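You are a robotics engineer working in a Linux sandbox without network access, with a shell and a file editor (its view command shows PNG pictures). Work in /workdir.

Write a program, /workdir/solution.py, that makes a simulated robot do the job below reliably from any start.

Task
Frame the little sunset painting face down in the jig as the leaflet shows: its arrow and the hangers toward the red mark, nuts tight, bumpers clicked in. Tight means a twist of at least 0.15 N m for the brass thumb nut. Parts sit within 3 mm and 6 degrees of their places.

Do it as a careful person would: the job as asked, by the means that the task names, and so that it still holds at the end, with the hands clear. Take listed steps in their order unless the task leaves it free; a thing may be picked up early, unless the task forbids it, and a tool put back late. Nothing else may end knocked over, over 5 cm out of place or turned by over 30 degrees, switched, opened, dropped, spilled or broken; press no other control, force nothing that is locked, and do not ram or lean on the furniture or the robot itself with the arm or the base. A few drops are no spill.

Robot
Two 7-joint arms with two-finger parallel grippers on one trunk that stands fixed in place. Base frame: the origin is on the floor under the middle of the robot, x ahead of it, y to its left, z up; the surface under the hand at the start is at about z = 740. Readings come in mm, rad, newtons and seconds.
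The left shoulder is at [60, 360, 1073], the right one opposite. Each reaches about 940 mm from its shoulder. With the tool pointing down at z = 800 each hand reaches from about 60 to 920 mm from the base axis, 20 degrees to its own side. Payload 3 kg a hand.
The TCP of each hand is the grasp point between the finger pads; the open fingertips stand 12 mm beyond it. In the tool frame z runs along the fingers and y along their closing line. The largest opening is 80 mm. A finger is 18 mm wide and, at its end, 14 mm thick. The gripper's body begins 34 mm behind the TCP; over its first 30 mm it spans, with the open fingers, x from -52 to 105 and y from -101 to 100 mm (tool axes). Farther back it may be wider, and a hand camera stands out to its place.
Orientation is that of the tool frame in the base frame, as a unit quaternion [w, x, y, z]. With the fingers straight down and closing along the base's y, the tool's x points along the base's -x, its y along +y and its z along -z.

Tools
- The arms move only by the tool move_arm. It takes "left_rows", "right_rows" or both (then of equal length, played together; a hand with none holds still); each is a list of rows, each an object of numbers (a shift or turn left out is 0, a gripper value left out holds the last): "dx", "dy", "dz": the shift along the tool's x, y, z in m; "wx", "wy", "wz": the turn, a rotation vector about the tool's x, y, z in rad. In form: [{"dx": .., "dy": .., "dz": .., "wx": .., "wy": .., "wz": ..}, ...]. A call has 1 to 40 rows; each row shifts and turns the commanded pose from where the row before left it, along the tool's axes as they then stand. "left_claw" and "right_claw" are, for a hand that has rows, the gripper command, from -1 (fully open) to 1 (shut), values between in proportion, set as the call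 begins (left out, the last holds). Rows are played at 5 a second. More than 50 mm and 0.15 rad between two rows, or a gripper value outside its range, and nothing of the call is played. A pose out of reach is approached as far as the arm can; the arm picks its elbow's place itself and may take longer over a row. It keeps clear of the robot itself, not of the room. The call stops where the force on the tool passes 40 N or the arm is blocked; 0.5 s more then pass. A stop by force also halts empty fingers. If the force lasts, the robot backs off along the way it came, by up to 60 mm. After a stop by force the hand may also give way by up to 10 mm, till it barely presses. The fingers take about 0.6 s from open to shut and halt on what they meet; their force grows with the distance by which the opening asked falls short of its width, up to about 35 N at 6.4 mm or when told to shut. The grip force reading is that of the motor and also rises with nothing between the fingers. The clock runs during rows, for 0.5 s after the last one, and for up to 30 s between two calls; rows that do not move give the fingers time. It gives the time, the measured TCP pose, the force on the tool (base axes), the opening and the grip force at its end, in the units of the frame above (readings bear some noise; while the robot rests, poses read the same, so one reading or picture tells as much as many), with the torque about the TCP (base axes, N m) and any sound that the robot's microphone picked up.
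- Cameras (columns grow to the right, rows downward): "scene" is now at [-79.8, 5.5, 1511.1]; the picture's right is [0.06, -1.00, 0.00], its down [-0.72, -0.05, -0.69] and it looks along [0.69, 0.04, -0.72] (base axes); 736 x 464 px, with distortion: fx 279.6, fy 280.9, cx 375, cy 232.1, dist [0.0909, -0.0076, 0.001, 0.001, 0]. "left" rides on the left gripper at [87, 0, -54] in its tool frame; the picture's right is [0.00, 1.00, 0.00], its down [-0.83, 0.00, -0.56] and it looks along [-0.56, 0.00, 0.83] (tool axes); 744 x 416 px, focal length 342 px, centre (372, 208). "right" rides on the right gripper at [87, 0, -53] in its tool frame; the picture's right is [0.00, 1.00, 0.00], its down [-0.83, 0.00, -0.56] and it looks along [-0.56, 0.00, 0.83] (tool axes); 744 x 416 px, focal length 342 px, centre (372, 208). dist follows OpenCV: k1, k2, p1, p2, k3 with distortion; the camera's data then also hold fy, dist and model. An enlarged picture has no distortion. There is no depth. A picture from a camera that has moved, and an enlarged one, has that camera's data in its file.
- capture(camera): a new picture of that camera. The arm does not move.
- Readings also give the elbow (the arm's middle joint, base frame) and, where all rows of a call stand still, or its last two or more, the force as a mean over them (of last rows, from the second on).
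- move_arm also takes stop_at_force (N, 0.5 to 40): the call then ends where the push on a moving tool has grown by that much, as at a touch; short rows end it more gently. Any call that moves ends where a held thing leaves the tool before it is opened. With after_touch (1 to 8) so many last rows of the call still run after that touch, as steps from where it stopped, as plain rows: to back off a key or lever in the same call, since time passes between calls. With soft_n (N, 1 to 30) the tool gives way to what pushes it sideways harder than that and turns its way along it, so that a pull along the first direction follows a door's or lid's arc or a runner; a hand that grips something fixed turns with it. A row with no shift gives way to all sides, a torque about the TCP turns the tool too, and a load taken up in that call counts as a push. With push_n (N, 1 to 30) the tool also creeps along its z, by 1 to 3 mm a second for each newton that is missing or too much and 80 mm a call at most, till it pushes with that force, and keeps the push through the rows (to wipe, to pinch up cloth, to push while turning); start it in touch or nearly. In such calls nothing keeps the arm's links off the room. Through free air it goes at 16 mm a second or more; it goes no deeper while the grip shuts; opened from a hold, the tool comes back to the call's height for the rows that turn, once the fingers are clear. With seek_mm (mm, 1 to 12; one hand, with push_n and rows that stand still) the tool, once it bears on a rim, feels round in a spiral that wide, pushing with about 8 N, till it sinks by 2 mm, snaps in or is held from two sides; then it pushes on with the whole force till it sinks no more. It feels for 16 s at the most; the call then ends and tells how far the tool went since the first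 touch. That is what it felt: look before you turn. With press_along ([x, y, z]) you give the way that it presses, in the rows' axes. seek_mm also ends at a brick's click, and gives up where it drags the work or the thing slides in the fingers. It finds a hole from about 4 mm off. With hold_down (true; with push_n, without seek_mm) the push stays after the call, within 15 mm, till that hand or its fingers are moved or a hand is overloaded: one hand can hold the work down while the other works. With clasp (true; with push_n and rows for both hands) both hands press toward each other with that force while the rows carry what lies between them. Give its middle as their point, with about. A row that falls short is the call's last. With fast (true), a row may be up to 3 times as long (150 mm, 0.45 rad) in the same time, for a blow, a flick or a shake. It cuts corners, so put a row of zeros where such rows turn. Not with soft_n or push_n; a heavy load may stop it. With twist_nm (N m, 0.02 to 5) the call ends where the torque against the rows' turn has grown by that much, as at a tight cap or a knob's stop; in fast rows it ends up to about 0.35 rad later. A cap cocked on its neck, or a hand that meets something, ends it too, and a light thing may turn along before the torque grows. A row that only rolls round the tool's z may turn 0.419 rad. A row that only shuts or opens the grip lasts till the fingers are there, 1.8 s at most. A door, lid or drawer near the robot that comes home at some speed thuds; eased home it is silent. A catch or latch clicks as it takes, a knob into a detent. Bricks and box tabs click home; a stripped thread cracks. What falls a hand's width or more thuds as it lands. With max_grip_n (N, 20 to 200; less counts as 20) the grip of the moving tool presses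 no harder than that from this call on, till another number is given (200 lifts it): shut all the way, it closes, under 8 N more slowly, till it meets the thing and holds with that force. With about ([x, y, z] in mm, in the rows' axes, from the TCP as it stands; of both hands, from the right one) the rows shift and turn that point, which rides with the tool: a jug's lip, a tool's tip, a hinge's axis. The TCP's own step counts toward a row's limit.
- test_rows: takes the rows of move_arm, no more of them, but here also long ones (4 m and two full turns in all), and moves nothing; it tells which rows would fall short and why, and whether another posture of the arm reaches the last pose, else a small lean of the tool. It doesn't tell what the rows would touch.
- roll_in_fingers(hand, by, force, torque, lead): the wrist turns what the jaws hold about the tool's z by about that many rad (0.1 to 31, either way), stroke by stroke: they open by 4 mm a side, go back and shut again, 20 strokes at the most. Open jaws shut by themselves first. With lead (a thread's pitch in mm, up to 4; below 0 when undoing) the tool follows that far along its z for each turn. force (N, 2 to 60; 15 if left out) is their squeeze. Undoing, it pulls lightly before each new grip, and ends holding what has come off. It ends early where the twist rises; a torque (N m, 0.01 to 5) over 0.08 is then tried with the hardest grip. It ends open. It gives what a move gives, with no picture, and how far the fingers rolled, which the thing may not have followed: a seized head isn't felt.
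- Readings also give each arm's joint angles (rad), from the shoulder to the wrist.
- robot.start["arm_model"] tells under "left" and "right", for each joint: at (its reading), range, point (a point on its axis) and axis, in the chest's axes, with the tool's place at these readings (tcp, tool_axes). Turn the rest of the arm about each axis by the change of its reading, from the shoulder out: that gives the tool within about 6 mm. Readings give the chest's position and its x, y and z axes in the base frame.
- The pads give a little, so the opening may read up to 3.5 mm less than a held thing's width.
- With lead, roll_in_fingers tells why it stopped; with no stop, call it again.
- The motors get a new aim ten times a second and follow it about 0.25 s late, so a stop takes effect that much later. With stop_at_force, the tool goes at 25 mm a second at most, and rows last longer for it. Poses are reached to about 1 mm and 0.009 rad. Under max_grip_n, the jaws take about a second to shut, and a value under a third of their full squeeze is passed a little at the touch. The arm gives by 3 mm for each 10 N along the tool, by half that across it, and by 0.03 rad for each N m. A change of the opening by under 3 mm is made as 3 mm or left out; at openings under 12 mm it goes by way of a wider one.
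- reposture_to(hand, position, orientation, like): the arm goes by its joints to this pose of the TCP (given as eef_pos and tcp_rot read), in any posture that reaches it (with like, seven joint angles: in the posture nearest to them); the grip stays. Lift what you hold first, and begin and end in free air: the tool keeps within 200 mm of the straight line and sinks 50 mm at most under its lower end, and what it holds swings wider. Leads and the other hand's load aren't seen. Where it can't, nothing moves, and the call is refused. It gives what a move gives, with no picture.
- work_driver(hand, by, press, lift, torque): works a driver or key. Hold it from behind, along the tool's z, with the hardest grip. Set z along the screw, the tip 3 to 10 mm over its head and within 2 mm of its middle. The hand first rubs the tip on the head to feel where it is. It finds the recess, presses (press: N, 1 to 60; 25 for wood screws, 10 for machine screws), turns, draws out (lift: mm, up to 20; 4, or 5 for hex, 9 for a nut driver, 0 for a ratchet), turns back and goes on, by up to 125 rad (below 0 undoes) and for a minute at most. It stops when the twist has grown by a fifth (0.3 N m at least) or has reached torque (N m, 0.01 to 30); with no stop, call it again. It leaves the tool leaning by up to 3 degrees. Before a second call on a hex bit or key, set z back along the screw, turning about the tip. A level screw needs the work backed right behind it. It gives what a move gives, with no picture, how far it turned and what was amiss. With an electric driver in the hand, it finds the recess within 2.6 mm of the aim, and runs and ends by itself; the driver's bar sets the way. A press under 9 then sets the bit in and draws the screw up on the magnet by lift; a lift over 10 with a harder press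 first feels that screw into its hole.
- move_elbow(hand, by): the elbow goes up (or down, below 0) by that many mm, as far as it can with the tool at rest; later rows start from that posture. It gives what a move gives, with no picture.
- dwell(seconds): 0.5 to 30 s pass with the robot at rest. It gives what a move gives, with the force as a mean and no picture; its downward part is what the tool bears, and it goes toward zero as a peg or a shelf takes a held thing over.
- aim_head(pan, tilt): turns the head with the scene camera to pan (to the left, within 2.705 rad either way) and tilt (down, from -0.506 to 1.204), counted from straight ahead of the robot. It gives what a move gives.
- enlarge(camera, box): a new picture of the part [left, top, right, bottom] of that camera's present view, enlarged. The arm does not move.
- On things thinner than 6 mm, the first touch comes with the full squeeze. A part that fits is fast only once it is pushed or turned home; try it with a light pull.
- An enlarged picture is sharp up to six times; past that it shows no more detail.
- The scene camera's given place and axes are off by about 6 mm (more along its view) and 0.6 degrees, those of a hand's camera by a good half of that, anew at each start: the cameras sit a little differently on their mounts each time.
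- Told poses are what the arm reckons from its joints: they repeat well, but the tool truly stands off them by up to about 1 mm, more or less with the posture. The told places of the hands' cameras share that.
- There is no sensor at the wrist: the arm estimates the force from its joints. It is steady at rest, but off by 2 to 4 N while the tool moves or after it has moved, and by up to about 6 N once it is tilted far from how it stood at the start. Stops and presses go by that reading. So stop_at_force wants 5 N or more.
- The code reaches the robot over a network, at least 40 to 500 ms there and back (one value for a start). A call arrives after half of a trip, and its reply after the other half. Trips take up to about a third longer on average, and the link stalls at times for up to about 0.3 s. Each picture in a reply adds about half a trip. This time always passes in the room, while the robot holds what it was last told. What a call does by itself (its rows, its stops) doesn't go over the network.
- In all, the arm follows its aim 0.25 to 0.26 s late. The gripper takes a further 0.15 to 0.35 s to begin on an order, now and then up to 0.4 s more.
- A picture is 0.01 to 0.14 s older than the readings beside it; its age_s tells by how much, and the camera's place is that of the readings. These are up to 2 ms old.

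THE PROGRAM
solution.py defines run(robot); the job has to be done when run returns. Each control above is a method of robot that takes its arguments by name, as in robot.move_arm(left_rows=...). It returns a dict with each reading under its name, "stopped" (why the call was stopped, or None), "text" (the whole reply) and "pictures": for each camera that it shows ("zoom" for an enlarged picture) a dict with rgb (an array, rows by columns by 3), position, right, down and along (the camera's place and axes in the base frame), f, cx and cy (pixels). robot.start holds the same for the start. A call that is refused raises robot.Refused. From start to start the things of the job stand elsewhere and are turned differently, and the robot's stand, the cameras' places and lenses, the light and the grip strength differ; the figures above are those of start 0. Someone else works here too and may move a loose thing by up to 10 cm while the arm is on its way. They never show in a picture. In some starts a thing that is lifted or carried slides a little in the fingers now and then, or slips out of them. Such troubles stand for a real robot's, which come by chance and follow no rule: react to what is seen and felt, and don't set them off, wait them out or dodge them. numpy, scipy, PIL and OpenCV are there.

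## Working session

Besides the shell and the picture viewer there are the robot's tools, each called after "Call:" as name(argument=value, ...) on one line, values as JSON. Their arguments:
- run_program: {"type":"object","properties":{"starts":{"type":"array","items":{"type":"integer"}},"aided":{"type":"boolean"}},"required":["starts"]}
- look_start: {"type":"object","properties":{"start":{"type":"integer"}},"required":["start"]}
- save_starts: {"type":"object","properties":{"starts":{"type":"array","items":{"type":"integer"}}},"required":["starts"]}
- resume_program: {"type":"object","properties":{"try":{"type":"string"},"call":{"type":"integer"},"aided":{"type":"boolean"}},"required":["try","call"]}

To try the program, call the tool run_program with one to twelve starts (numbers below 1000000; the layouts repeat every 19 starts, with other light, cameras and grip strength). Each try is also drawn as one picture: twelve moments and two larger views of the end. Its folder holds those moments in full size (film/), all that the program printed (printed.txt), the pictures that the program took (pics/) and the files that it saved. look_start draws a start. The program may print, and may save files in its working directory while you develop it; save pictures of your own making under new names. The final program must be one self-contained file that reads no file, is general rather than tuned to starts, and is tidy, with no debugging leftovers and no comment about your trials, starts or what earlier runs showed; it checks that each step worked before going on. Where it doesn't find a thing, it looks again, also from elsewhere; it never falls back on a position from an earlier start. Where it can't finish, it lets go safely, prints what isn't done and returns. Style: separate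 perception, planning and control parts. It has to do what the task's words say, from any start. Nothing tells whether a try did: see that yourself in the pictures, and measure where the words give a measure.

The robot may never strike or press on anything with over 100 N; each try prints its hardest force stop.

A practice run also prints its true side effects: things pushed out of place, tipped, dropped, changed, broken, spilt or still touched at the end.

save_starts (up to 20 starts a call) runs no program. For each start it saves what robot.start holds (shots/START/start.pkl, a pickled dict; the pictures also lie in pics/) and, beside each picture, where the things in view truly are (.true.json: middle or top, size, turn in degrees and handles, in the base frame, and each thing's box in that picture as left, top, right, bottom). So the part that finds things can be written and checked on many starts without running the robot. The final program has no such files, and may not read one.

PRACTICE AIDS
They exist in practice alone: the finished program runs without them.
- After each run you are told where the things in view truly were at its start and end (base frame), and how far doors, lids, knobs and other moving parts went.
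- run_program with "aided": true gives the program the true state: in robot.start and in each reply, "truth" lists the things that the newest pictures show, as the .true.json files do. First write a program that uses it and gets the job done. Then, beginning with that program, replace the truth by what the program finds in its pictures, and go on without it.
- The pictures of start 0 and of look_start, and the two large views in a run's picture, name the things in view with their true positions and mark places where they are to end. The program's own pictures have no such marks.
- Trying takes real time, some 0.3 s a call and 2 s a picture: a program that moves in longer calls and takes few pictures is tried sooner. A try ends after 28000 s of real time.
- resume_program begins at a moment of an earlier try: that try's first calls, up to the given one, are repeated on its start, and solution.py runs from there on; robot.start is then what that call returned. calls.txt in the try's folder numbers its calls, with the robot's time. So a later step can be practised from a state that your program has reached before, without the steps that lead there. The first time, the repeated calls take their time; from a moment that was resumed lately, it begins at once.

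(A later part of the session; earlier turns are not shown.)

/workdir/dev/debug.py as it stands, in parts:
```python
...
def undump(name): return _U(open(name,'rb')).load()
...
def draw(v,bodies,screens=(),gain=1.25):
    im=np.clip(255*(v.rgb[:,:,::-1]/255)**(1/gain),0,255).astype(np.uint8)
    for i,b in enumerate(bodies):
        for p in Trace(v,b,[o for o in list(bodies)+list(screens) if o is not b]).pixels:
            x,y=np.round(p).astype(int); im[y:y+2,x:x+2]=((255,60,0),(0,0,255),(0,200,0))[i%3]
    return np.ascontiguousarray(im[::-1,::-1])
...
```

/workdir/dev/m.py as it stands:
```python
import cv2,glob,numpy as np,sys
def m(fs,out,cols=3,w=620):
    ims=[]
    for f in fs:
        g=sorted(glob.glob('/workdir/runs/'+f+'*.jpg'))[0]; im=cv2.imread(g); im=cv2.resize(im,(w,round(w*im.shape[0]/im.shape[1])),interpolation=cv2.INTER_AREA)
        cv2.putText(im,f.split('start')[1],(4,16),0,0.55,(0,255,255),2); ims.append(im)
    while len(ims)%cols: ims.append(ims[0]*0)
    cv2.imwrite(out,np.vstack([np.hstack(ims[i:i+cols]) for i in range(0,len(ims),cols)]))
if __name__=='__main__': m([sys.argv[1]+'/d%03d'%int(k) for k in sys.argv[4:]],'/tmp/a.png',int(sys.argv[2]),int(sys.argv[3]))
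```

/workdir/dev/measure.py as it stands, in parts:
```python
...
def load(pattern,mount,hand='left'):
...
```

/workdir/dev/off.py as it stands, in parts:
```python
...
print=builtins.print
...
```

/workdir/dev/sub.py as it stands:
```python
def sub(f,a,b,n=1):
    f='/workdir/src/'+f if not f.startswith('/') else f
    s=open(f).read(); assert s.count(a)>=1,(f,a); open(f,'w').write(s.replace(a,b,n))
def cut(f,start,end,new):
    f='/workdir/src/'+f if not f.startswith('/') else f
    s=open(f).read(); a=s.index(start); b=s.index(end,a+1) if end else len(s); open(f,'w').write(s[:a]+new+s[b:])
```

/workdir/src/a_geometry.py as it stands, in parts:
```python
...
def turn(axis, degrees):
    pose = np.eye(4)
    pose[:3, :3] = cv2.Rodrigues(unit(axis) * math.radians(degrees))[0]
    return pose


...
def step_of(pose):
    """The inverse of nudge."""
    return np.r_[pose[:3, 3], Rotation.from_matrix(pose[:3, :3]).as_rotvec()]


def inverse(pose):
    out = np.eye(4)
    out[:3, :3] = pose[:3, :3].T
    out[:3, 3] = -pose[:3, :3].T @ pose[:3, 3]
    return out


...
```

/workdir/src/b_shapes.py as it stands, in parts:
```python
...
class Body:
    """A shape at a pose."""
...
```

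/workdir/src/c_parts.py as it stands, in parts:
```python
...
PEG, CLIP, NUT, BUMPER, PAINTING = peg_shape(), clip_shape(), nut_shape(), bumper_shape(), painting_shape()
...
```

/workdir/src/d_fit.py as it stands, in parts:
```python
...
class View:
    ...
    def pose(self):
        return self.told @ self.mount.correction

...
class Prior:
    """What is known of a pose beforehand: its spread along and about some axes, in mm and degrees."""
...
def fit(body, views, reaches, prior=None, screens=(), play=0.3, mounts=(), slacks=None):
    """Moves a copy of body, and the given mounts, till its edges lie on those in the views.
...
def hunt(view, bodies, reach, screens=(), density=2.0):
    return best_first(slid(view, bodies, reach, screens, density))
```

View /tmp/a.png

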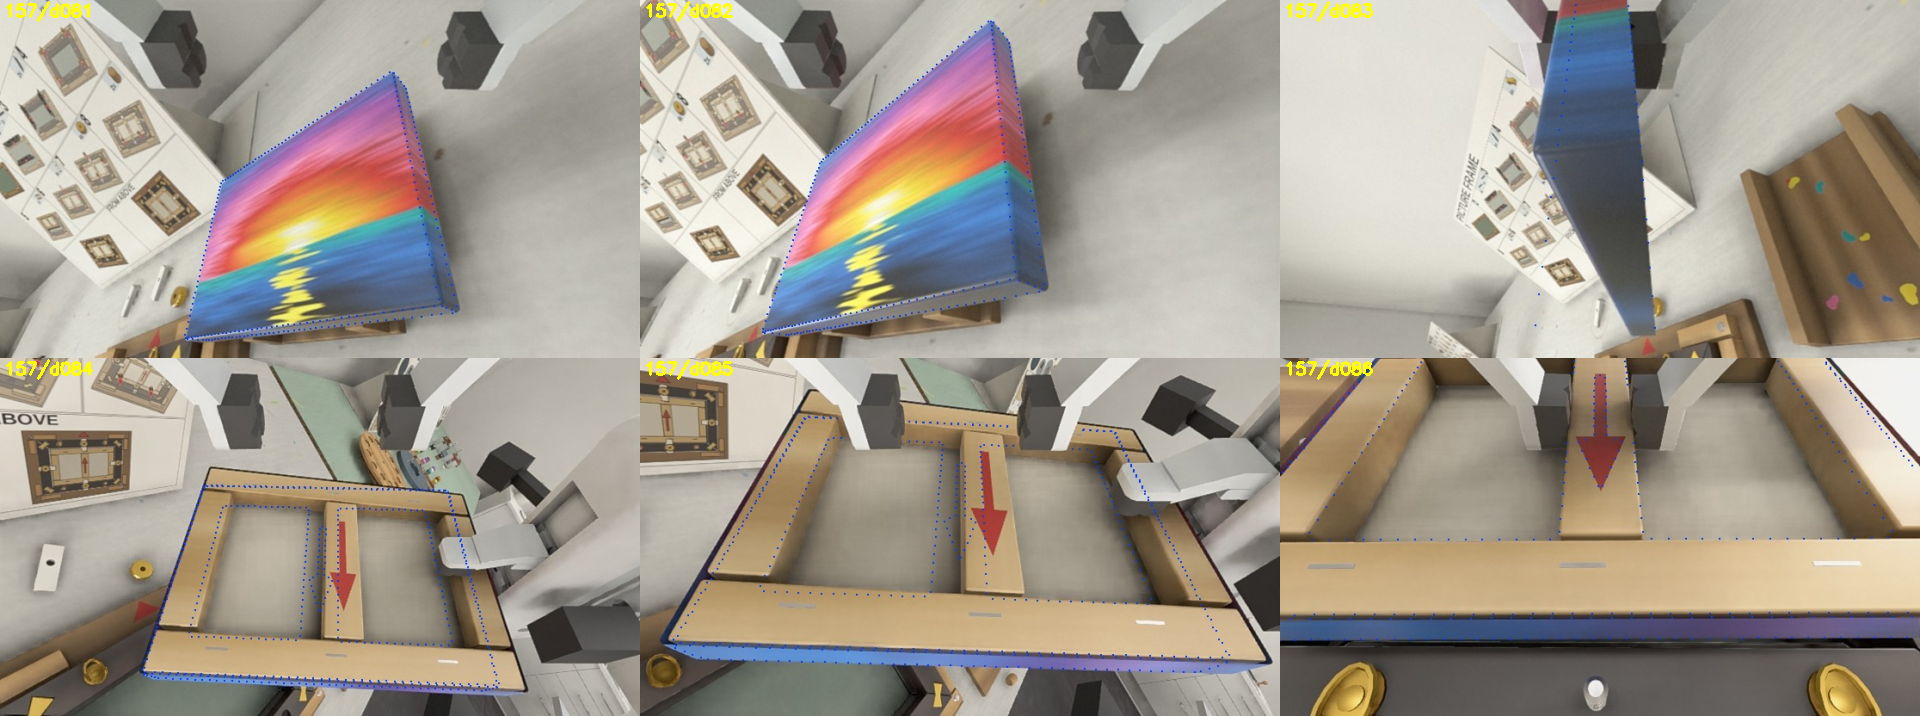

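```bash
cd /workdir && grep -n -B4 -A6 "hand_over_painting s=0.22/0.95" runs/053_start156/log.txt | cut -c1-120; n=$(grep "hand_over_painting" runs/053_start156/log.txt | head -1 | cut -c4-6); n=$((10#$n)); python3 dev/m.py 053_start156 2 744 $((n-1)) $n $((n+1)) $((n+2)); grep -h "hand_over_painting" runs/04[2-5]*/log.txt runs/051*/log.txt | awk '{printf "%s ",substr($2,3,4)}'; echo; grep -h -B1 "hand_over_painting" runs/04[2-5]*/log.txt runs/051*/log.txt | grep load_painting | awk '{printf "%s ",substr($2,3,4)}'
```

```text
127-  d075_sight_painting_painting s=0.70/0.88 [ 0.1 -0.   0.1  0.  -0.   0.4]
128-  d076_sight_painting_painting s=0.73/0.88 [-0.3  0.1  0.   0.  -0.   0. ]
129-  closed hook_painting 16.0
130-  d077_load_painting s=0.84/0.90 [ 0.3  2.   0.  -0.2  0.4 -0.1]
131:  d078_hand_over_painting s=0.22/0.95 [-1.3 -0.4 -0.5 -0.6  1.1  0.4]
132-  d079_hand_over_painting s=0.22/0.96 [-1.4 -0.1 -1.  -0.5  0.7  0.7]
133-  closed hand_over 21.6
134-  d080_load_painting s=0.78/0.96 [-10.   -0.    1.5   0.4  -2.5   0.4]
135-  d081_sighted_hanger_bar s=0.83/0.90 [-0.4  1.2  0.   0.  -0.  -0.6]
136-  d082_sighted_short_bar s=0.79/0.75 [-0.7  0.5 -0.   0.   0.   0.1]
137-  d083_sighted_drilled_bar s=0.00/0.00 [0. 0. 0. 0. 0. 0.]
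0.43 0.41 0.73 0.73 0.70 0.79 0.77 0.79 0.78 0.79 0.77 0.78 0.80 0.79 0.77 0.79 0.73 0.78 0.80 0.74 0.79 0.79 0.46 0.42 0.74 0.79 0.75 0.79 0.80 0.77 0.36 0.75 0.70 0.77 0.78 0.75 0.79 0.71 0.67 0.77 0.78 0.78 0.78 0.78 0.78 0.73 0.77 0.73 0.78 0.79 0.79 0.74 0.72 0.76 0.79 0.76 0.79 0.79 0.75 0.80 0.78 0.73 0.74 0.75 0.78 0.78 
0.80 0.92 0.89 0.82 0.90 0.87 0.83 0.83 0.86 0.93 0.82 0.86 0.83 0.88 0.84 0.90 0.91 0.91 0.80 0.83 0.84 0.90 0.82 0.83 0.87 0.83 0.88 0.84 0.84 0.84 0.82 
```

View /tmp/a.png

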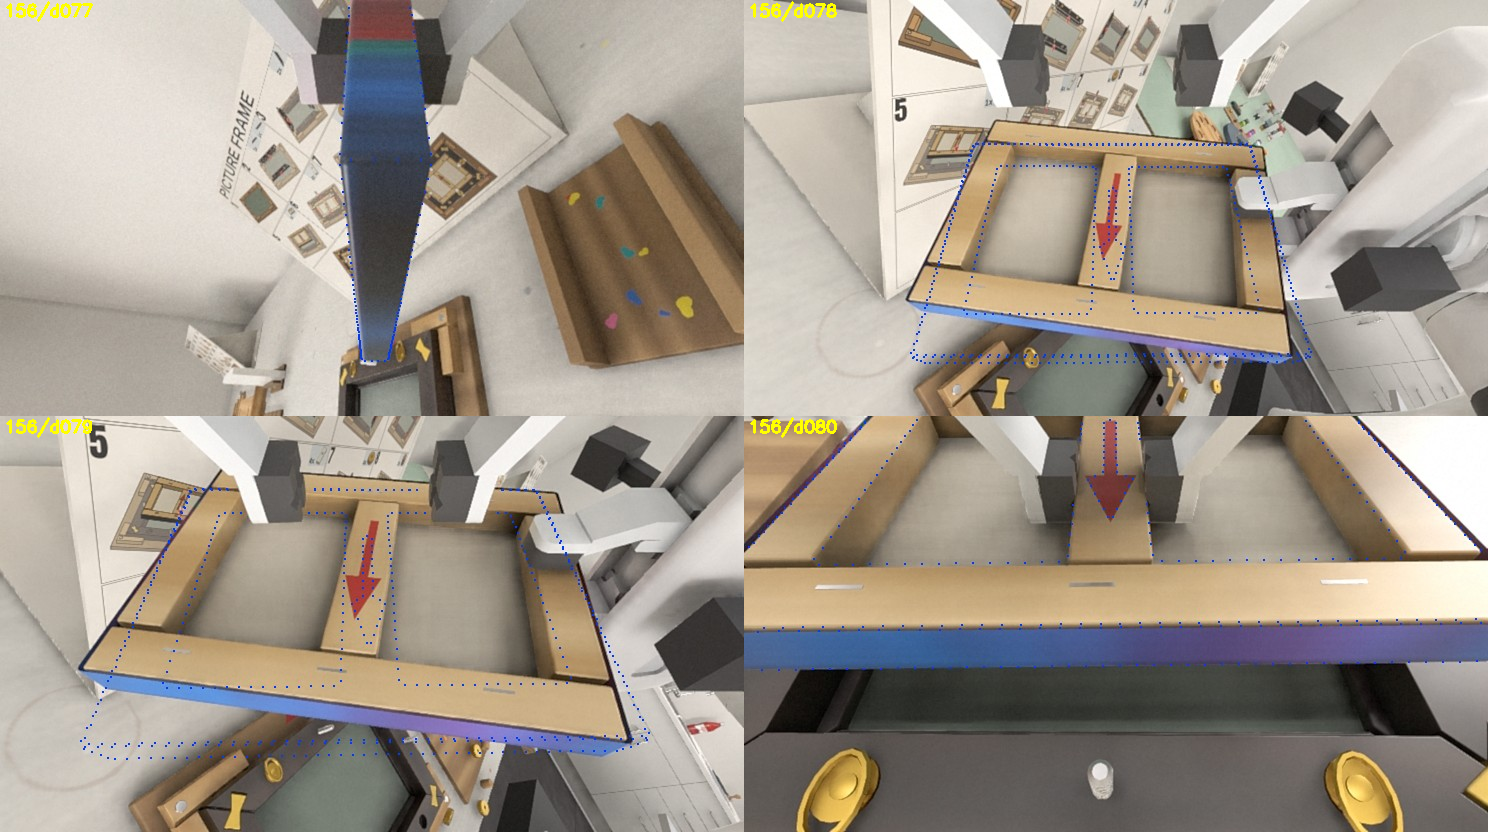

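```bash
cd /workdir && cat > /tmp/e3.py <<'E'
import sys; sys.path.insert(0,'/workdir/dev')
from sub import sub,cut
s=open('/workdir/src/e_detect.py').read().rstrip('\n')
s+='''


def held_out(view, guess, tool):
    """The fit of the painting in the fingers of the other hand's tool, where it may have swung round or sagged."""
    guesses = [Body(PAINTING, tool @ turn(Y, swung) @ turn(X, sagged) @ inverse(tool) @ guess.pose)
               for swung in range(-24, 25, 2) for sagged in range(-9, 10, 3)]
    starts = [guess] + [body for _, body in hunt(view, guesses, 12, density=1.0)[:8]]
    matches = [fit(body, [view], (6, 4, 3, 3, 2, 2, 1.5, 1, 0.7), Prior(body.pose, (8, 8, 8), (4, 4, 4)))
               for body in starts]
    return max(matches, key=lambda match: match.support)


'''
open('/workdir/src/e_detect.py','w').write(s)
E
python3 /tmp/e3.py; cat > /tmp/t3.py <<'E'
exec(open('/workdir/dev/off.py').read())
ims=[]
for d in sorted(glob.glob('/workdir/runs/04[45]_*')+glob.glob('/workdir/runs/05[13]_*')):
    fs=sorted(glob.glob(d+'/d*hand_over_painting.pkl'))
    if not fs: continue
    n=int(os.path.basename(fs[0])[1:4]); g=glob.glob(d+f'/d{n-1:03d}_load_painting.pkl')
    if not g: continue
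    v0,(b0,)=undump(g[0]); load=inverse(v0.tool)@b0.pose
    if 'start157' in d: load[0,3]+=20.9*np.sign(load[0,0])
    out=[]
    for f in fs[:2]:
        v,(b,)=undump(f); t=time.time()
        m0=fit(b,[v],(0.7,),Prior(b.pose,(.01,.01,.01),(.01,.01,.01)))
        m=held_out(v,b,b.pose@inverse(load))
        e=step_of(inverse(b.pose)@m.body.pose)*K
        out.append(f"{m0.support:.2f}->{m.support:.2f} {e.round(1) if np.abs(e).max()>0.7 else ''} {time.time()-t:.1f}s")
        if m0.support<0.6: ims.append(cv2.resize(draw(v,[m.body]),(496,277)))
    print(d[-12:],' | '.join(out))
while len(ims)%3: ims.append(ims[0]*0)
cv2.imwrite('/tmp/a.png',np.vstack([np.hstack(ims[i:i+3]) for i in range(0,len(ims),3)]))
E
python3 /tmp/t3.py
```

```text
044_start120 0.43->0.47 [ 6.5  0.   0.  -0.   0.  -0.1] 0.9s | 0.41->0.41 [ 0.8 -0.1 -0.8 -0.4 -2.   0.2] 1.0s
044_start121 0.73->0.78 [-0.1  0.2 -0.8  0.9 -0.2 -0.1] 0.9s | 0.73->0.76 [-0.3  0.1 -0.   0.6  0.8 -0.1] 1.0s
044_start122 0.70->0.79 [-0.3  0.2 -0.8  0.8 -0.1 -0.2] 0.8s | 0.79->0.79  0.9s
044_start123 0.78->0.75 [ 0.2  0.1  0.7  0.5 -0.2 -0. ] 0.8s | 0.79->0.79  0.8s
044_start124 0.79->0.79  0.9s | 0.80->0.80  1.1s
044_start125 0.77->0.77  1.0s | 0.78->0.78  0.9s
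044_start126 0.80->0.80  0.8s | 0.79->0.79  0.8s
044_start127 0.77->0.78  0.7s | 0.79->0.79  0.9s
044_start128 0.74->0.76  0.8s | 0.79->0.79  0.9s
044_start129 0.80->0.80  0.8s | 0.74->0.78 [ 0.1  0.  -0.5  0.1 -0.7 -0. ] 1.0s
044_start131 0.79->0.80  0.8s | 0.79->0.78  0.9s
045_start132 0.46->0.78 [17.2 -0.1 -0.9 -0.5 -0.3  0.2] 0.8s | 0.43->0.80 [17.4 -0.  -0.2 -0.  -0.2  0. ] 0.9s
045_start133 0.74->0.79 [-0.3 -0.2 -0.9 -0.6  0.2  0.1] 1.2s | 0.79->0.79  0.9s
045_start134 0.76->0.80  1.2s | 0.80->0.74  0.9s
045_start136 0.81->0.81  1.1s | 0.77->0.80  0.9s
045_start137 0.36->0.79 [-2.9  0.2 -1.4  0.4 -1.  -2.2] 1.0s | 0.75->0.76  0.8s
045_start138 0.70->0.79 [ 0.1 -0.  -0.5 -0.  -0.8  0.1] 0.7s | 0.77->0.80 [ 0.2 -0.  -0.5 -0.  -0.8  0. ] 0.8s
045_start139 0.79->0.79  0.8s | 0.75->0.78  0.8s
045_start140 0.79->0.79  0.9s | 0.71->0.74  1.0s
045_start141 0.67->0.76 [-0.3  0.3 -0.9  0.8 -0.  -0.2] 0.9s | 0.77->0.77  0.9s
045_start142 0.78->0.78  0.8s | 0.78->0.78  0.9s
045_start143 0.78->0.78  0.8s | 0.78->0.78  0.9s
051_start144 0.79->0.79  0.8s | 0.73->0.79  0.9s
051_start145 0.78->0.78  0.8s | 0.74->0.78  0.9s
051_start147 0.78->0.79  0.9s | 0.79->0.79  1.0s
051_start148 0.79->0.79  1.0s | 0.74->0.80  1.0s
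051_start149 0.72->0.78 [ 0.2 -0.  -0.8 -0.1 -1.1  0. ] 0.8s | 0.77->0.73  1.4s
051_start150 0.79->0.79  0.7s | 0.75->0.78  0.8s
051_start151 0.79->0.79  0.7s | 0.80->0.79  0.8s
051_start152 0.75->0.76  0.8s | 0.80->0.80  0.9s
051_start153 0.79->0.78  0.9s | 0.74->0.75  0.9s
051_start154 0.74->0.75  0.8s | 0.76->0.79  0.9s
051_start155 0.78->0.78  0.8s | 0.78->0.78  0.9s
053_start146 0.78->0.78  0.9s | 0.77->0.78  0.9s
053_start156 0.22->0.79 [-10.8  -0.9   0.7   0.5  -1.6  -8.3] 0.9s | 0.22->0.75 [-10.   -0.5   2.    1.1  -1.5  -9. ] 0.9s
053_start157 0.29->0.56 [-1.4 10.2  3.5 -8.1  5.2  0.5] 0.9s | 0.42->0.47 [ 0.5  0.3 -0.8 -3.6 -1.9  0.8] 1.0s
053_start158 0.79->0.80  0.9s | 0.76->0.76  1.0s
053_start159 0.77->0.78  0.8s | 0.71->0.78  1.0s
053_start160 0.70->0.79 [ 0.1  0.  -0.4  0.2 -0.8  0. ] 0.9s | 0.74->0.78  0.9s
053_start161 0.76->0.78  0.9s | 0.73->0.79  0.9s
053_start162 0.78->0.78  0.9s | 0.79->0.79  0.9s
053_start163 0.78->0.79  0.8s | 0.79->0.79  0.9s
053_start164 0.77->0.78  0.9s | 0.78->0.78  0.9s
053_start165 0.75->0.78  0.8s | 0.79->0.78  1.0s
053_start166 0.74->0.74  0.9s | 0.80->0.80  1.0s
```

View /tmp/a.png

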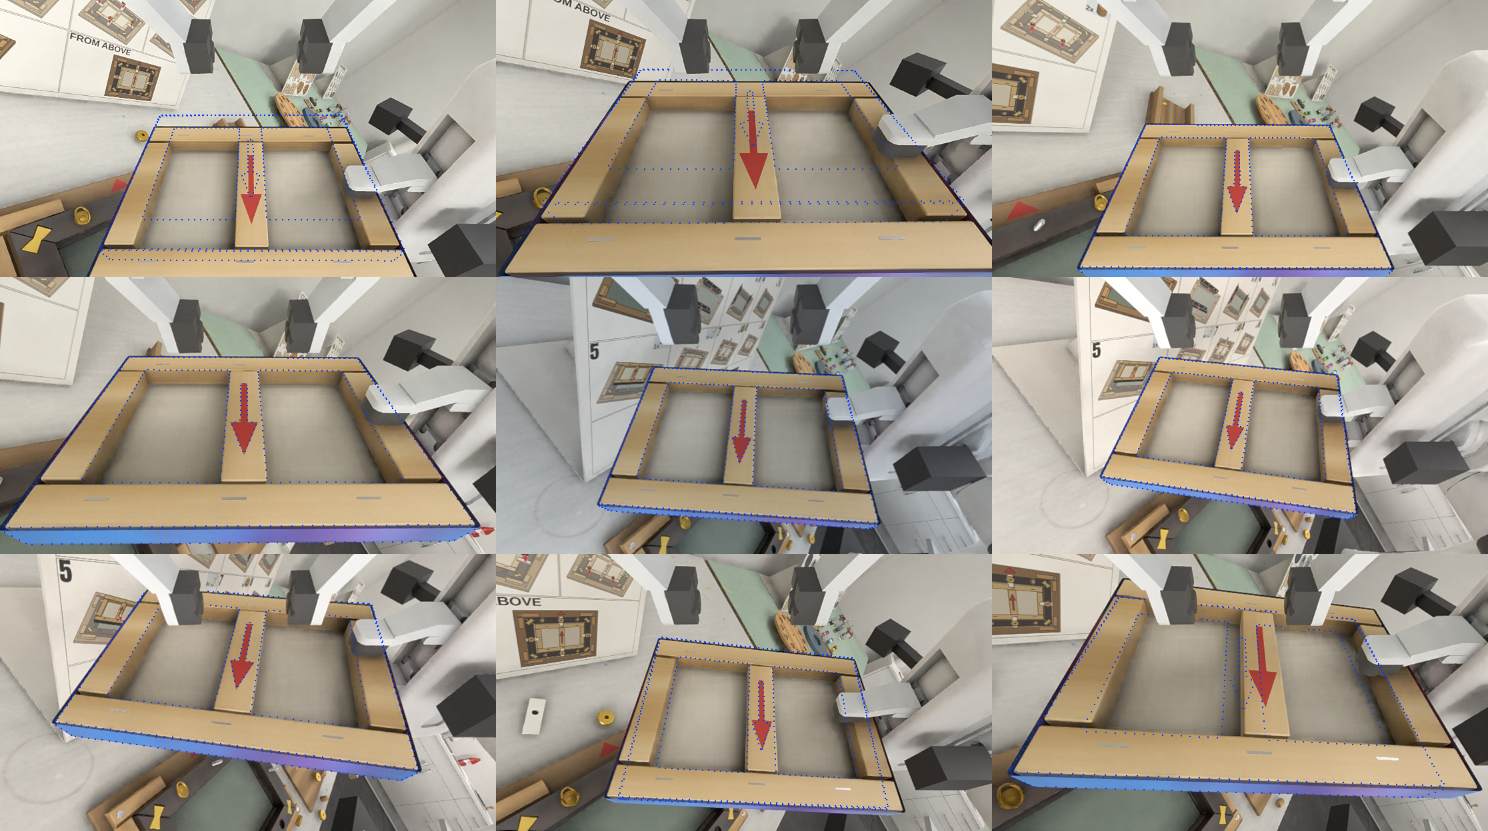

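```bash
cd /workdir && ls && wc -l src/*.py && cat /tmp/t3.py && tail -60 src/e_detect.py
```

```text
dev
old
pics
runs
shots
solution.py
src
start0
survey.py
survey.txt
   115 src/a_geometry.py
   202 src/b_shapes.py
   237 src/c_parts.py
   314 src/d_fit.py
   534 src/e_detect.py
    76 src/f_kinematics.py
   148 src/g_world.py
   436 src/h_plan.py
   196 src/i_arm.py
    71 src/j_crew.py
   211 src/k_look.py
   385 src/l_skills.py
   114 src/m_job.py
  3039 total
exec(open('/workdir/dev/off.py').read())
ims=[]
for d in sorted(glob.glob('/workdir/runs/04[45]_*')+glob.glob('/workdir/runs/05[13]_*')):
    fs=sorted(glob.glob(d+'/d*hand_over_painting.pkl'))
    if not fs: continue
    n=int(os.path.basename(fs[0])[1:4]); g=glob.glob(d+f'/d{n-1:03d}_load_painting.pkl')
    if not g: continue
    v0,(b0,)=undump(g[0]); load=inverse(v0.tool)@b0.pose
    if 'start157' in d: load[0,3]+=20.9*np.sign(load[0,0])
    out=[]
    for f in fs[:2]:
        v,(b,)=undump(f); t=time.time()
        m0=fit(b,[v],(0.7,),Prior(b.pose,(.01,.01,.01),(.01,.01,.01)))
        m=held_out(v,b,b.pose@inverse(load))
        e=step_of(inverse(b.pose)@m.body.pose)*K
        out.append(f"{m0.support:.2f}->{m.support:.2f} {e.round(1) if np.abs(e).max()>0.7 else ''} {time.time()-t:.1f}s")
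        if m0.support<0.6: ims.append(cv2.resize(draw(v,[m.body]),(496,277)))
    print(d[-12:],' | '.join(out))
while len(ims)%3: ims.append(ims[0]*0)
cv2.imwrite('/tmp/a.png',np.vstack([np.hstack(ims[i:i+3]) for i in range(0,len(ims),3)]))
            match = other
        if thorough and wrong_way_up(match.body, view):
            guess = set_down(NUT, match.body.pose @ turn(X, 180), np.r_[match.body.middle[:2], spot[2]])
            match = fit(guess, views, (3, 2, 1.5, 1, 0.7), lying(guess.pose), screens, play=0.6)
    else:
        match = locate(view, [view], [body], 12 if thorough else 6, screens)
        match = aslant(match, [view], known, table) if match.support < 0.7 else match
    match = grounded(match, [view], known, table)
    match.support = match.supports[0]
    match.body.pose = alike(match.body, body.pose)
    return match


def sighted(view, body, screens, along=(1.5, 1.5, 0.02), about=(0.02, 0.02, 0.3)):
    """A known body as it shows from the present posture of an arm."""
    return fit(body, [view], (2.5, 2, 1.5, 1, 0.7, 0.5), Prior(body.pose, along, about), screens, play=0.01)


def held(view, guess):
    """The fit of a part in the fingers. If the view says so, it has slid along the pads or turned between them."""
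    tool = view.tool

    def worth(match):
        """A large turn is unlikely. A bar's long edges show wherever it has slid to, so its others count for more."""
        evenness = (1 + match.balance) / 2 if guess.shape in BARS else 1
        return match.support * evenness - angle_apart(match.body.pose, guess.pose) / 200

    def fitted(pose, reaches, sinking, tilting, *moves):
        """The best of the fits that start from a pose moved along x and z of the tool, and turned about its y."""
        matches = []
        for x, z, tilt in itertools.product(*moves):
            start = tool @ shift(x, 0, z) @ turn(Y, tilt) @ inverse(tool) @ pose
            prior = Prior(start, (2, 0.1, sinking), (0.1, tilting, 0.5), tool[:3, :3])
            matches.append(fit(Body(guess.shape, start), [view], reaches + (1, 0.7, 0.7, 0.5, 0.4), prior, play=0.01))
        return max(matches, key=worth)

    if guess.shape in LIES:
        firm = fitted(guess.pose, (2, 1.5), 0.02, 0.1 if guess.shape in ROUND else 1.0, [0], [0], [0])
        loose = fitted(guess.pose, (3, 2, 1.5), 3, 4, [0], [0], [0])
        if max(firm.support, loose.support) < 0.7:
            loose = fitted(guess.pose, (3, 2, 1.5), 3, 4, (0, -5, 5), (0, 4), (0, -8, 8))
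    else:
        tilts = np.arange(-4, 4.1, 0.8)
        firm = loose = fitted(guess.pose, (1,), 0.05, 0.2, (0, -2, 2), [0], tilts)
        if worth(firm) < 0.8:
            rough = fitted(guess.pose, (3, 2, 1.5), 3, 4, (0, -6, 6, -12, 12, -20, 20), (0, 4, 9, 14), (0, -8, 8))
            loose = fitted(rough.body.pose, (1,), 3, 0.2, [0], [0], tilts)
    return loose if worth(loose) > worth(firm) + 0.07 else firm


def held_out(view, guess, tool):
    """The fit of the painting in the fingers of the other hand's tool, where it may have swung round or sagged."""
    guesses = [Body(PAINTING, tool @ turn(Y, swung) @ turn(X, sagged) @ inverse(tool) @ guess.pose)
               for swung in range(-24, 25, 2) for sagged in range(-9, 10, 3)]
    starts = [guess] + [body for _, body in hunt(view, guesses, 12, density=1.0)[:8]]
    matches = [fit(body, [view], (6, 4, 3, 3, 2, 2, 1.5, 1, 0.7), Prior(body.pose, (8, 8, 8), (4, 4, 4)))
               for body in starts]
    return max(matches, key=lambda match: match.support)
```

```bash
cd /workdir && cat src/l_skills.py
```

```text
# =============================================================================
# Control: taking parts, putting them down and building them in.
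# =============================================================================

def changed_plan(plan, tool):
    """Takes note that a closer look has upset a plan. If that keeps happening, other poses are to be preferred."""
    plan.part.doubts += 1
    if plan.part.doubts > 2:
        plan.arm.mishaps.append(tool)


def take(crew, plan):
    """Picks a part up and lifts it clear. Returns False if it lies otherwise than planned for."""
    world, arm, part, grip = crew.world, plan.arm, plan.part, plan.grip
    planned = part.pose
    crew.travel(arm, part.pose @ grip.tool)
    arm.move(rest=1, opening=plan.opening)
    examine(world, arm, part, thorough=True)
    if (distance(part.pose, planned) > 6 or angle_apart(part.pose, planned) > 12
            or not world.admits(raised(part.pose @ grip.tool, 0.5), plan.opening, part)):
        changed_plan(plan, planned @ grip.tool)
        return False
    arm.move(raised(part.pose @ grip.tool, 40), rest=2)
    examine(world, arm, part)
    tool = part.pose @ grip.tool
    drop = tool[2, 3] - arm.pose[2, 3]
    aim = raised(arm.aim, drop) @ inverse(raised(arm.pose, drop)) @ tool
    if arm.move(raised(aim, 25), aim, step=10, stop_at_force=12) and distance(arm.pose, tool) > 2.5:
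        raise Setback(f"something is in the way of the {NAMES[part.shape]}", part.middle)
    offset = (inverse(arm.pose) @ tool)[:3, 3] * (1, 0, 1)
    arm.move(rest=1, opening=0)
    if abs(arm.opening + 1.2 - grip.width) > 3:
        arm.move(rest=1, opening=min(plan.opening, arm.opening + 6))
        raise Setback(f"the fingers missed the {NAMES[part.shape]}", part.middle)
    world.loose.remove(part)
    arm.load = Body(part.shape, shift(*offset) @ inverse(grip.tool))
    arm.lower(-70, step=20, rest=1)
    check_load(arm, arm.look(carry(arm.pose, arm.load.corners), 6))
    return True


def put_down(crew, plan):
    """Sets the load down at a free spot, and looks how it has come to lie."""
    world, arm, part = crew.world, plan.arm, plan.part
    tool = plan.goal @ plan.grip.tool
    crew.travel(arm, tool)
    arm.move(raised(tool, 25))
    if not arm.move(raised(tool, 6), step=5, stop_at_force=12):
        arm.move(tool, step=1.5, stop_at_force=12, rest=1)
    body = arm.let_go(10)
    part.pose, part.views = laid_flat(body, ground_under(body.middle, world.bodies(), world.table)).pose, []
    world.loose.append(part)
    arm.move(raised(arm.aim, 40), raised(placed(swing(tool[:3, 2], -Z) @ tool, tool[:3, 3]), 90), rest=2)
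    examine(world, arm, part, thorough=True)


def unload(crew, arm):
    """Sets the load down on whatever lies under it. Returns it."""
    arm.lower(arm.pose[2, 3] - crew.world.table, step=5, stop_at_force=12)
    body = arm.let_go(20)
    arm.lower(-60, step=20)
    return body


def drag(crew, plan):
    """Draws a part along the ground, under the shut fingertips or between them."""
    world, arm, part, planned = crew.world, plan.arm, plan.part, plan.part.pose
    crew.travel(arm, plan.tool)
    arm.move(rest=1, opening=max(30, plan.opening))
    examine(world, arm, part, thorough=True)
    if distance(part.pose, planned) > 4 or angle_apart(part.pose, planned) > 12:
        return changed_plan(plan, plan.tool)
    tool = shift(*(part.pose - planned)[:3, 3]) @ plan.tool
    arm.mishaps.append(tool)
    arm.move(raised(tool, 25), opening=plan.opening, rest=2)
    arm.move(raised(tool, 6), step=10, rest=1, stop_at_force=12)
    arm.feel_down(tool[2, 3] - (0 if plan.opening else 3))
    if plan.opening:
        arm.move(rest=1, opening=0)
    arm.move(shift(*plan.way + 1.5 * Z * bool(plan.opening)) @ arm.aim, step=4, rest=1, stop_at_force=22)
    arm.move(rest=1, opening=plan.opening)
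    moved = Body(part.shape, shift(*(arm.pose - tool)[:2, 3]) @ part.pose)
    part.pose, part.views = laid_flat(moved, ground_under(moved.middle, world.bodies(part), world.table)).pose, []
    arm.lower(-80, step=20, rest=1)
    arm.move(rest=1, opening=max(30, plan.opening))
    examine(world, arm, part, thorough=True)


def hover(crew, plan, height):
    """Holds the load over its place and looks at both. Returns the tool's pose for that place."""
    world, arm = crew.world, plan.arm
    spin = inverse(world.goal(plan.place)) @ plan.goal
    arm.move(raised(plan.goal, height) @ inverse(arm.load.pose), rest=2)
    corners = arm.load.shape.corners
    view = arm.look(np.vstack([carry(arm.pose @ arm.load.pose, corners), carry(raised(plan.goal, 6), corners)]), 14)
    check_load(arm, view)
    sight_hosts(world, view, plan.place, [Body(arm.load.shape, view.tool @ arm.load.pose)])
    plan.goal = world.goal(plan.place) @ spin
    return plan.goal @ inverse(arm.load.pose)


NUT_SPAN = 33.0  # the opening of the fingers round a nut on its stud
# For each kind of part, heights over its place: where it meets the rim, where it is surely in, where it is let go.
ENTRIES = {PEG: (13.0, 9.0, 7.0), PAINTING: (16.4, 2.5, -0.5), CLIP: (20.0, 14.5, 1.0),
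           NUT: (14.3, 9.5, 6.5), BUMPER: (HOLE_DEPTH, 4.5, 3.0)}


def enter(crew, plan):
    """Brings the load into its pocket or hole, or onto its stud."""
    arm, shape = plan.arm, plan.part.shape
    rim, inside, release = ENTRIES[shape]
    crew.travel(arm, plan.goal @ inverse(arm.load.pose))
    for attempt in range(5):
        tool = hover(crew, plan, rim + 15)
        arm.move(raised(tool, rim + 4))
        arm.settle(raised(tool, rim + 3))
        entered = arm.feel_down(tool[2, 3] + inside)
        touched = arm.pose[2, 3] - tool[2, 3]
        if not entered and attempt >= (2 if shape is PEG else 0):
            arm.wiggle(7) if shape is PAINTING else arm.press(6, seek_mm=3)
            entered = arm.pose[2, 3] - tool[2, 3] < inside + 1.5
        if entered:
            arm.feel_down(tool[2, 3] + release)
            return
        if shape is not PAINTING:
            arm.correct_load(rim - touched)
    raise Setback(f"the {NAMES[shape]} does not go into its place", plan.goal[:3, 3])


def clicks_home(arm):
    """Presses harder and harder till there is a snap. Returns whether there was one."""
    arm.link.sounds.clear()
    for force in (14, 21, 28):
        arm.press(force, rest=8)
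        if any("snap" in sound or "click" in sound for sound in arm.link.sounds):
            return True
    return False


def seat(crew, plan):
    """Builds in a part other than a bar, and looks whether it is in its place."""
    world, arm, place, shape = crew.world, plan.arm, plan.place, plan.part.shape
    enter(crew, plan)
    clicked = shape is BUMPER and clicks_home(arm)
    if shape is BUMPER:
        arm.lower(-2)
    arm.let_go()
    world.built[place] = Body(shape, plan.goal)
    arm.lower(-60 if shape is PAINTING else -35, step=12, rest=2)
    sight_part(world, arm, place, 2.0 * (shape is NUT))
    if clicked:
        world.fast.add(place)


def seat_bar(crew, plan):
    """Lays a bar into the jig and slides it against the blocks."""
    world, arm, shape = crew.world, plan.arm, plan.part.shape

    def jig_shift(view, bar):
        """How the jig seems displaced from this posture of the arm."""
        return sighted(view, world.jig, [bar, *world.bodies(world.jig)]).body.pose @ inverse(world.jig.pose)

    crew.travel(arm, plan.goal @ inverse(arm.load.pose))
    for tolerance in (2, 3, 4):
        arm.move(raised(plan.goal, 35) @ inverse(arm.load.pose), rest=2)
        view = arm.look()
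        check_load(arm, view)
        tool = jig_shift(view, Body(shape, view.tool @ arm.load.pose)) @ plan.goal @ inverse(arm.load.pose)
        arm.move(raised(tool, 25))
        arm.settle(raised(tool, 24))
        arm.lower(arm.pose[2, 3] - tool[2, 3] + 1.5, step=3, stop_at_force=12)
        if arm.pose[2, 3] - tool[2, 3] < tolerance:
            break
    else:
        raise Setback(f"the {NAMES[shape]} does not go down into the jig", plan.goal[:3, 3])
    arm.move(shift(*-2 * plan.goal[:3, 1]) @ arm.aim, step=1, rest=1)
    arm.let_go(10)
    arm.lower(-45, step=15, rest=2)
    view = arm.look()
    local = jig_shift(view, Body(shape, plan.goal))
    match = sighted(view, Body(shape, local @ plan.goal), world.bodies(), about=(0.02, 0.02, 1))
    pose = inverse(local) @ match.body.pose
    if match.credit < 0.5:
        raise Setback(f"the {NAMES[shape]} is not in its place", plan.goal[:3, 3])
    if distance(pose, plan.goal) < 1.6 and angle_apart(pose, plan.goal) < 1:
        world.built[plan.place] = Body(shape, pose)
    else:
        world.loose.append(Part(shape, pose))


@contextlib.contextmanager
def or_put_back(crew, plan):
    """If a step goes wrong with the part still in the hand, puts it back where it lay."""
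    try:
        yield
    except Setback:
        plan.part.failures += 1
        plan.arm.mishaps.append(plan.part.pose @ plan.grip.tool)
        if plan.arm.load:
            plan.goal = plan.part.pose
            put_down(crew, plan)
        raise


def carry_out(crew, plan):
    """Takes a part where a plan says."""
    if isinstance(plan, Drag):
        return drag(crew, plan)
    with or_put_back(crew, plan):
        if take(crew, plan):
            (put_down if plan.place is None else seat_bar if plan.part.shape in BARS else seat)(crew, plan)


def press_home(crew, place):
    """Presses on a peg or a bumper with the tips of the shut fingers."""
    world, body = crew.world, crew.world.built[place]
    arm, tool = plan_upright(world, crew.arms, body.middle + (body.shape.high[2] + FINGER_TIP) * Z, 0, body)
    crew.travel(arm, tool)
    arm.move(raised(tool, 30), opening=0)
    arm.move(raised(tool, 8), step=10, rest=1)
    arm.feel_down(tool[2, 3] - 4)
    if body.shape is PEG:
        arm.press(16, rest=4)
        arm.press(24, rest=6)
    clicked = body.shape is BUMPER and clicks_home(arm)
    height = arm.pose[2, 3] - (world.goal(place)[2, 3] + body.shape.high[2] + FINGER_TIP)
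    arm.lower(-35, step=12)
    arm.move(rest=2, opening=40)
    sight_part(world, arm, place)
    if height > 1.8 and not clicked:
        del world.built[place]
        raise Setback(f"the {NAMES[body.shape]} does not go home", body.middle)
    world.fast.add(place)


def square_clip(crew, side, lead):
    """Turns a clip square to its bar, or past that by some degrees, by shutting the fingers on its long end."""
    pose = crew.world.goal(("clip", side)) @ turn(Z, lead)
    tools = [pose @ grip.tool for grip in grips_from_above((21, 0, 1.5), (0, 180), 14)]
    leans = [angle_between(tool[:3, 2], -Z) for tool in tools]
    costs = np.array([arm.chain.solve(tools)[1] + leans for arm in crew.arms])
    a, t = np.unravel_index(costs.argmin(), costs.shape)
    arm, tool = crew.arms[a], tools[t]
    crew.travel(arm, tool)
    arm.move(raised(tool, 25), opening=26)
    arm.move(tool, step=8, stop_at_force=12)
    arm.move(rest=1, opening=0)
    arm.move(rest=1, opening=26)
    arm.lower(-35, step=12)


def straddle_nut(arm, seat_point, height):
    """Brings the open fingers round a nut that stands so high on its stud."""
    plumb = swing(arm.aim[:3, 2], -Z) @ arm.aim
    arm.move(placed(plumb, seat_point + max(height, 0.5) * Z), step=12, opening=NUT_SPAN)


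def turn_nut(arm, seat_point, height, angle, **options):
    """Gives a nut one stroke of the wrist. Returns why that was stopped, or None."""
    straddle_nut(arm, seat_point, height)
    arm.move(rest=1, opening=0)
    if abs(arm.opening - 20) > 3:
        arm.move(rest=1, opening=NUT_SPAN)
        raise Setback("the fingers missed the nut", seat_point)
    stopped = arm.roll(angle, **options)
    arm.move(rest=1, opening=NUT_SPAN)
    return stopped


def run_down(arm, seat_point, height):
    """Screws a nut down from a height. Returns whether it came to hold well over the twist asked for."""
    stroke = 5.2
    for _ in range(math.ceil(max(height, 0) / 0.65) + 2):
        arm.roll(arm.roll_room()[0] + 0.35)
        if turn_nut(arm, seat_point, height, stroke, twist_nm=0.35):
            break
        height -= THREAD_PITCH * stroke / (2 * math.pi)
    arm.roll(arm.roll_room().mean())
    for torque in (0.3, 0.3, 0.3, 0.25, 0.2):
        straddle_nut(arm, seat_point, height)
        height -= 1.5
        if arm.screw(torque):
            return True
    return False


def slacken(arm, seat_point):
    """Undoes a nut by half a turn, which frees its clip."""
    arm.roll(arm.roll_room().mean() + math.pi / 2)
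    turn_nut(arm, seat_point, 0.0, -math.pi, step=0.2, rest=1)
    arm.lower(-35, step=12)


def tighten(crew, place):
    """Tightens a nut, with its clip square to the bar. A clip that turns along is set against that turn first."""
    world, side, grip = crew.world, place[1], (3.5 + FINGER_TIP) * Z
    arm, tool = plan_upright(world, crew.arms, world.built[place].pose[:3, 3] + grip, NUT_SPAN, world.built[place])

    def inspect(height):
        """How high the nut stands, and how far its clip is turned."""
        crew.travel(arm, tool)
        arm.move(raised(tool, 35), opening=NUT_SPAN, rest=2)
        return sight_part(world, arm, place, height), sight_skew(world, arm, side)

    height, skew = inspect(world.built[place].pose[2, 3] - world.goal(place)[2, 3] - 2)
    for tolerance in (4, 4, 4.5, 5, 5.5):
        if abs(skew) > 3:
            clamped = height < 1.2
            if clamped:
                slacken(arm, world.goal(place)[:3, 3] + grip)
            square_clip(crew, side, 2.5 * (clamped and skew < 0))
            height, skew = inspect(height - 2)
        tight = run_down(arm, world.goal(place)[:3, 3] + grip, height)
        arm.lower(-35, step=12, opening=NUT_SPAN)
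        height, skew = inspect(-1)
        if abs(skew) < tolerance:
            break
    else:
        raise Setback("the clip is not square yet")
    if height > 2.2 or not tight:
        raise Setback("the nut is not tight yet")
    world.fast.add(place)


def sight_painting(world, arm, painting):
    """Brings the pose of the painting on its rack up to date."""
    view = arm.look()
    match = fit(painting, [view], (4, 3, 2, 1.5, 1), lying(painting.pose, 0.1), world.screens(painting))
    if match.support < 0.4:
        world.loose.remove(painting)
        raise Setback("the painting is not where it was", painting.middle)
    painting.pose = match.body.pose


def hook_painting(crew, arm, painting, aside):
    """Lifts the painting off its rack by its end."""
    world = crew.world
    crew.travel(arm, raised(hook_path(painting, aside)[0], 60))
    arm.move(rest=1, opening=80)
    for height in (40, 0):
        arm.move(raised(hook_path(painting, aside)[0], height), step=20, rest=2)
        sight_painting(world, arm, painting)
    path = hook_path(painting, aside)
    if arm.move(*path[:3], step=6, rest=1, stop_at_force=12):
        arm.move(path[1], path[0], step=10)
        raise Setback("something is in the way under the painting", painting.middle)
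    arm.move(*path[3:], step=8)
    arm.move(rest=2, opening=0)
    if abs(arm.opening - PAINTING_THICKNESS) > 3:
        arm.move(rest=1, opening=80)
        arm.move(*path[::-1], step=8)
        raise Setback("the fingers missed the painting", painting.middle)
    world.loose.remove(painting)
    arm.load = Body(PAINTING, placed(np.round(inverse(path[-1]) @ painting.pose), (0, 8, 80)))
    arm.load.pose[0, 3] = (inverse(path[-1]) @ painting.pose)[0, 3]
    arm.lower(-120, step=20, rest=1)
    check_load(arm, arm.look())


def hand_over(crew, giver):
    """Turns the painting over and passes it to the other hand. Returns the grip of that hand."""
    taker = crew.other(giver)
    pose, grip = plan_handover(crew.world, giver, taker)
    crew.swing(giver, pose)
    offered = Body(PAINTING, giver.pose @ giver.load.pose)
    crew.travel(taker, offered.pose @ grip.tool @ shift(z=-100), alone=False)
    taker.move(rest=1, opening=40)
    for back in (45, 0):
        view = taker.look()
        match = fit(offered, [view], (6, 4, 3, 2, 1.5, 1, 0.7), Prior(offered.pose, (5, 5, 5), (3, 3, 3)))
        giver.check_hold(None)
        offered = match.body
        taker.move(offered.pose @ grip.tool @ shift(z=-back), step=15, rest=2)
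    offset = (inverse(taker.pose) @ offered.pose @ grip.tool)[:3, 3] * (1, 0, 1)
    taker.move(rest=1, opening=0)
    if abs(taker.opening + 1 - CROSSBAR) > 3:
        taker.move(rest=1, opening=40)
        taker.move(taker.aim @ shift(z=-100))
        raise Setback("the other hand missed the painting")
    taker.load = Body(PAINTING, shift(*offset) @ inverse(grip.tool))
    giver.let_go(35)
    giver.move(giver.aim @ shift(z=-120), step=25)
    return grip
```

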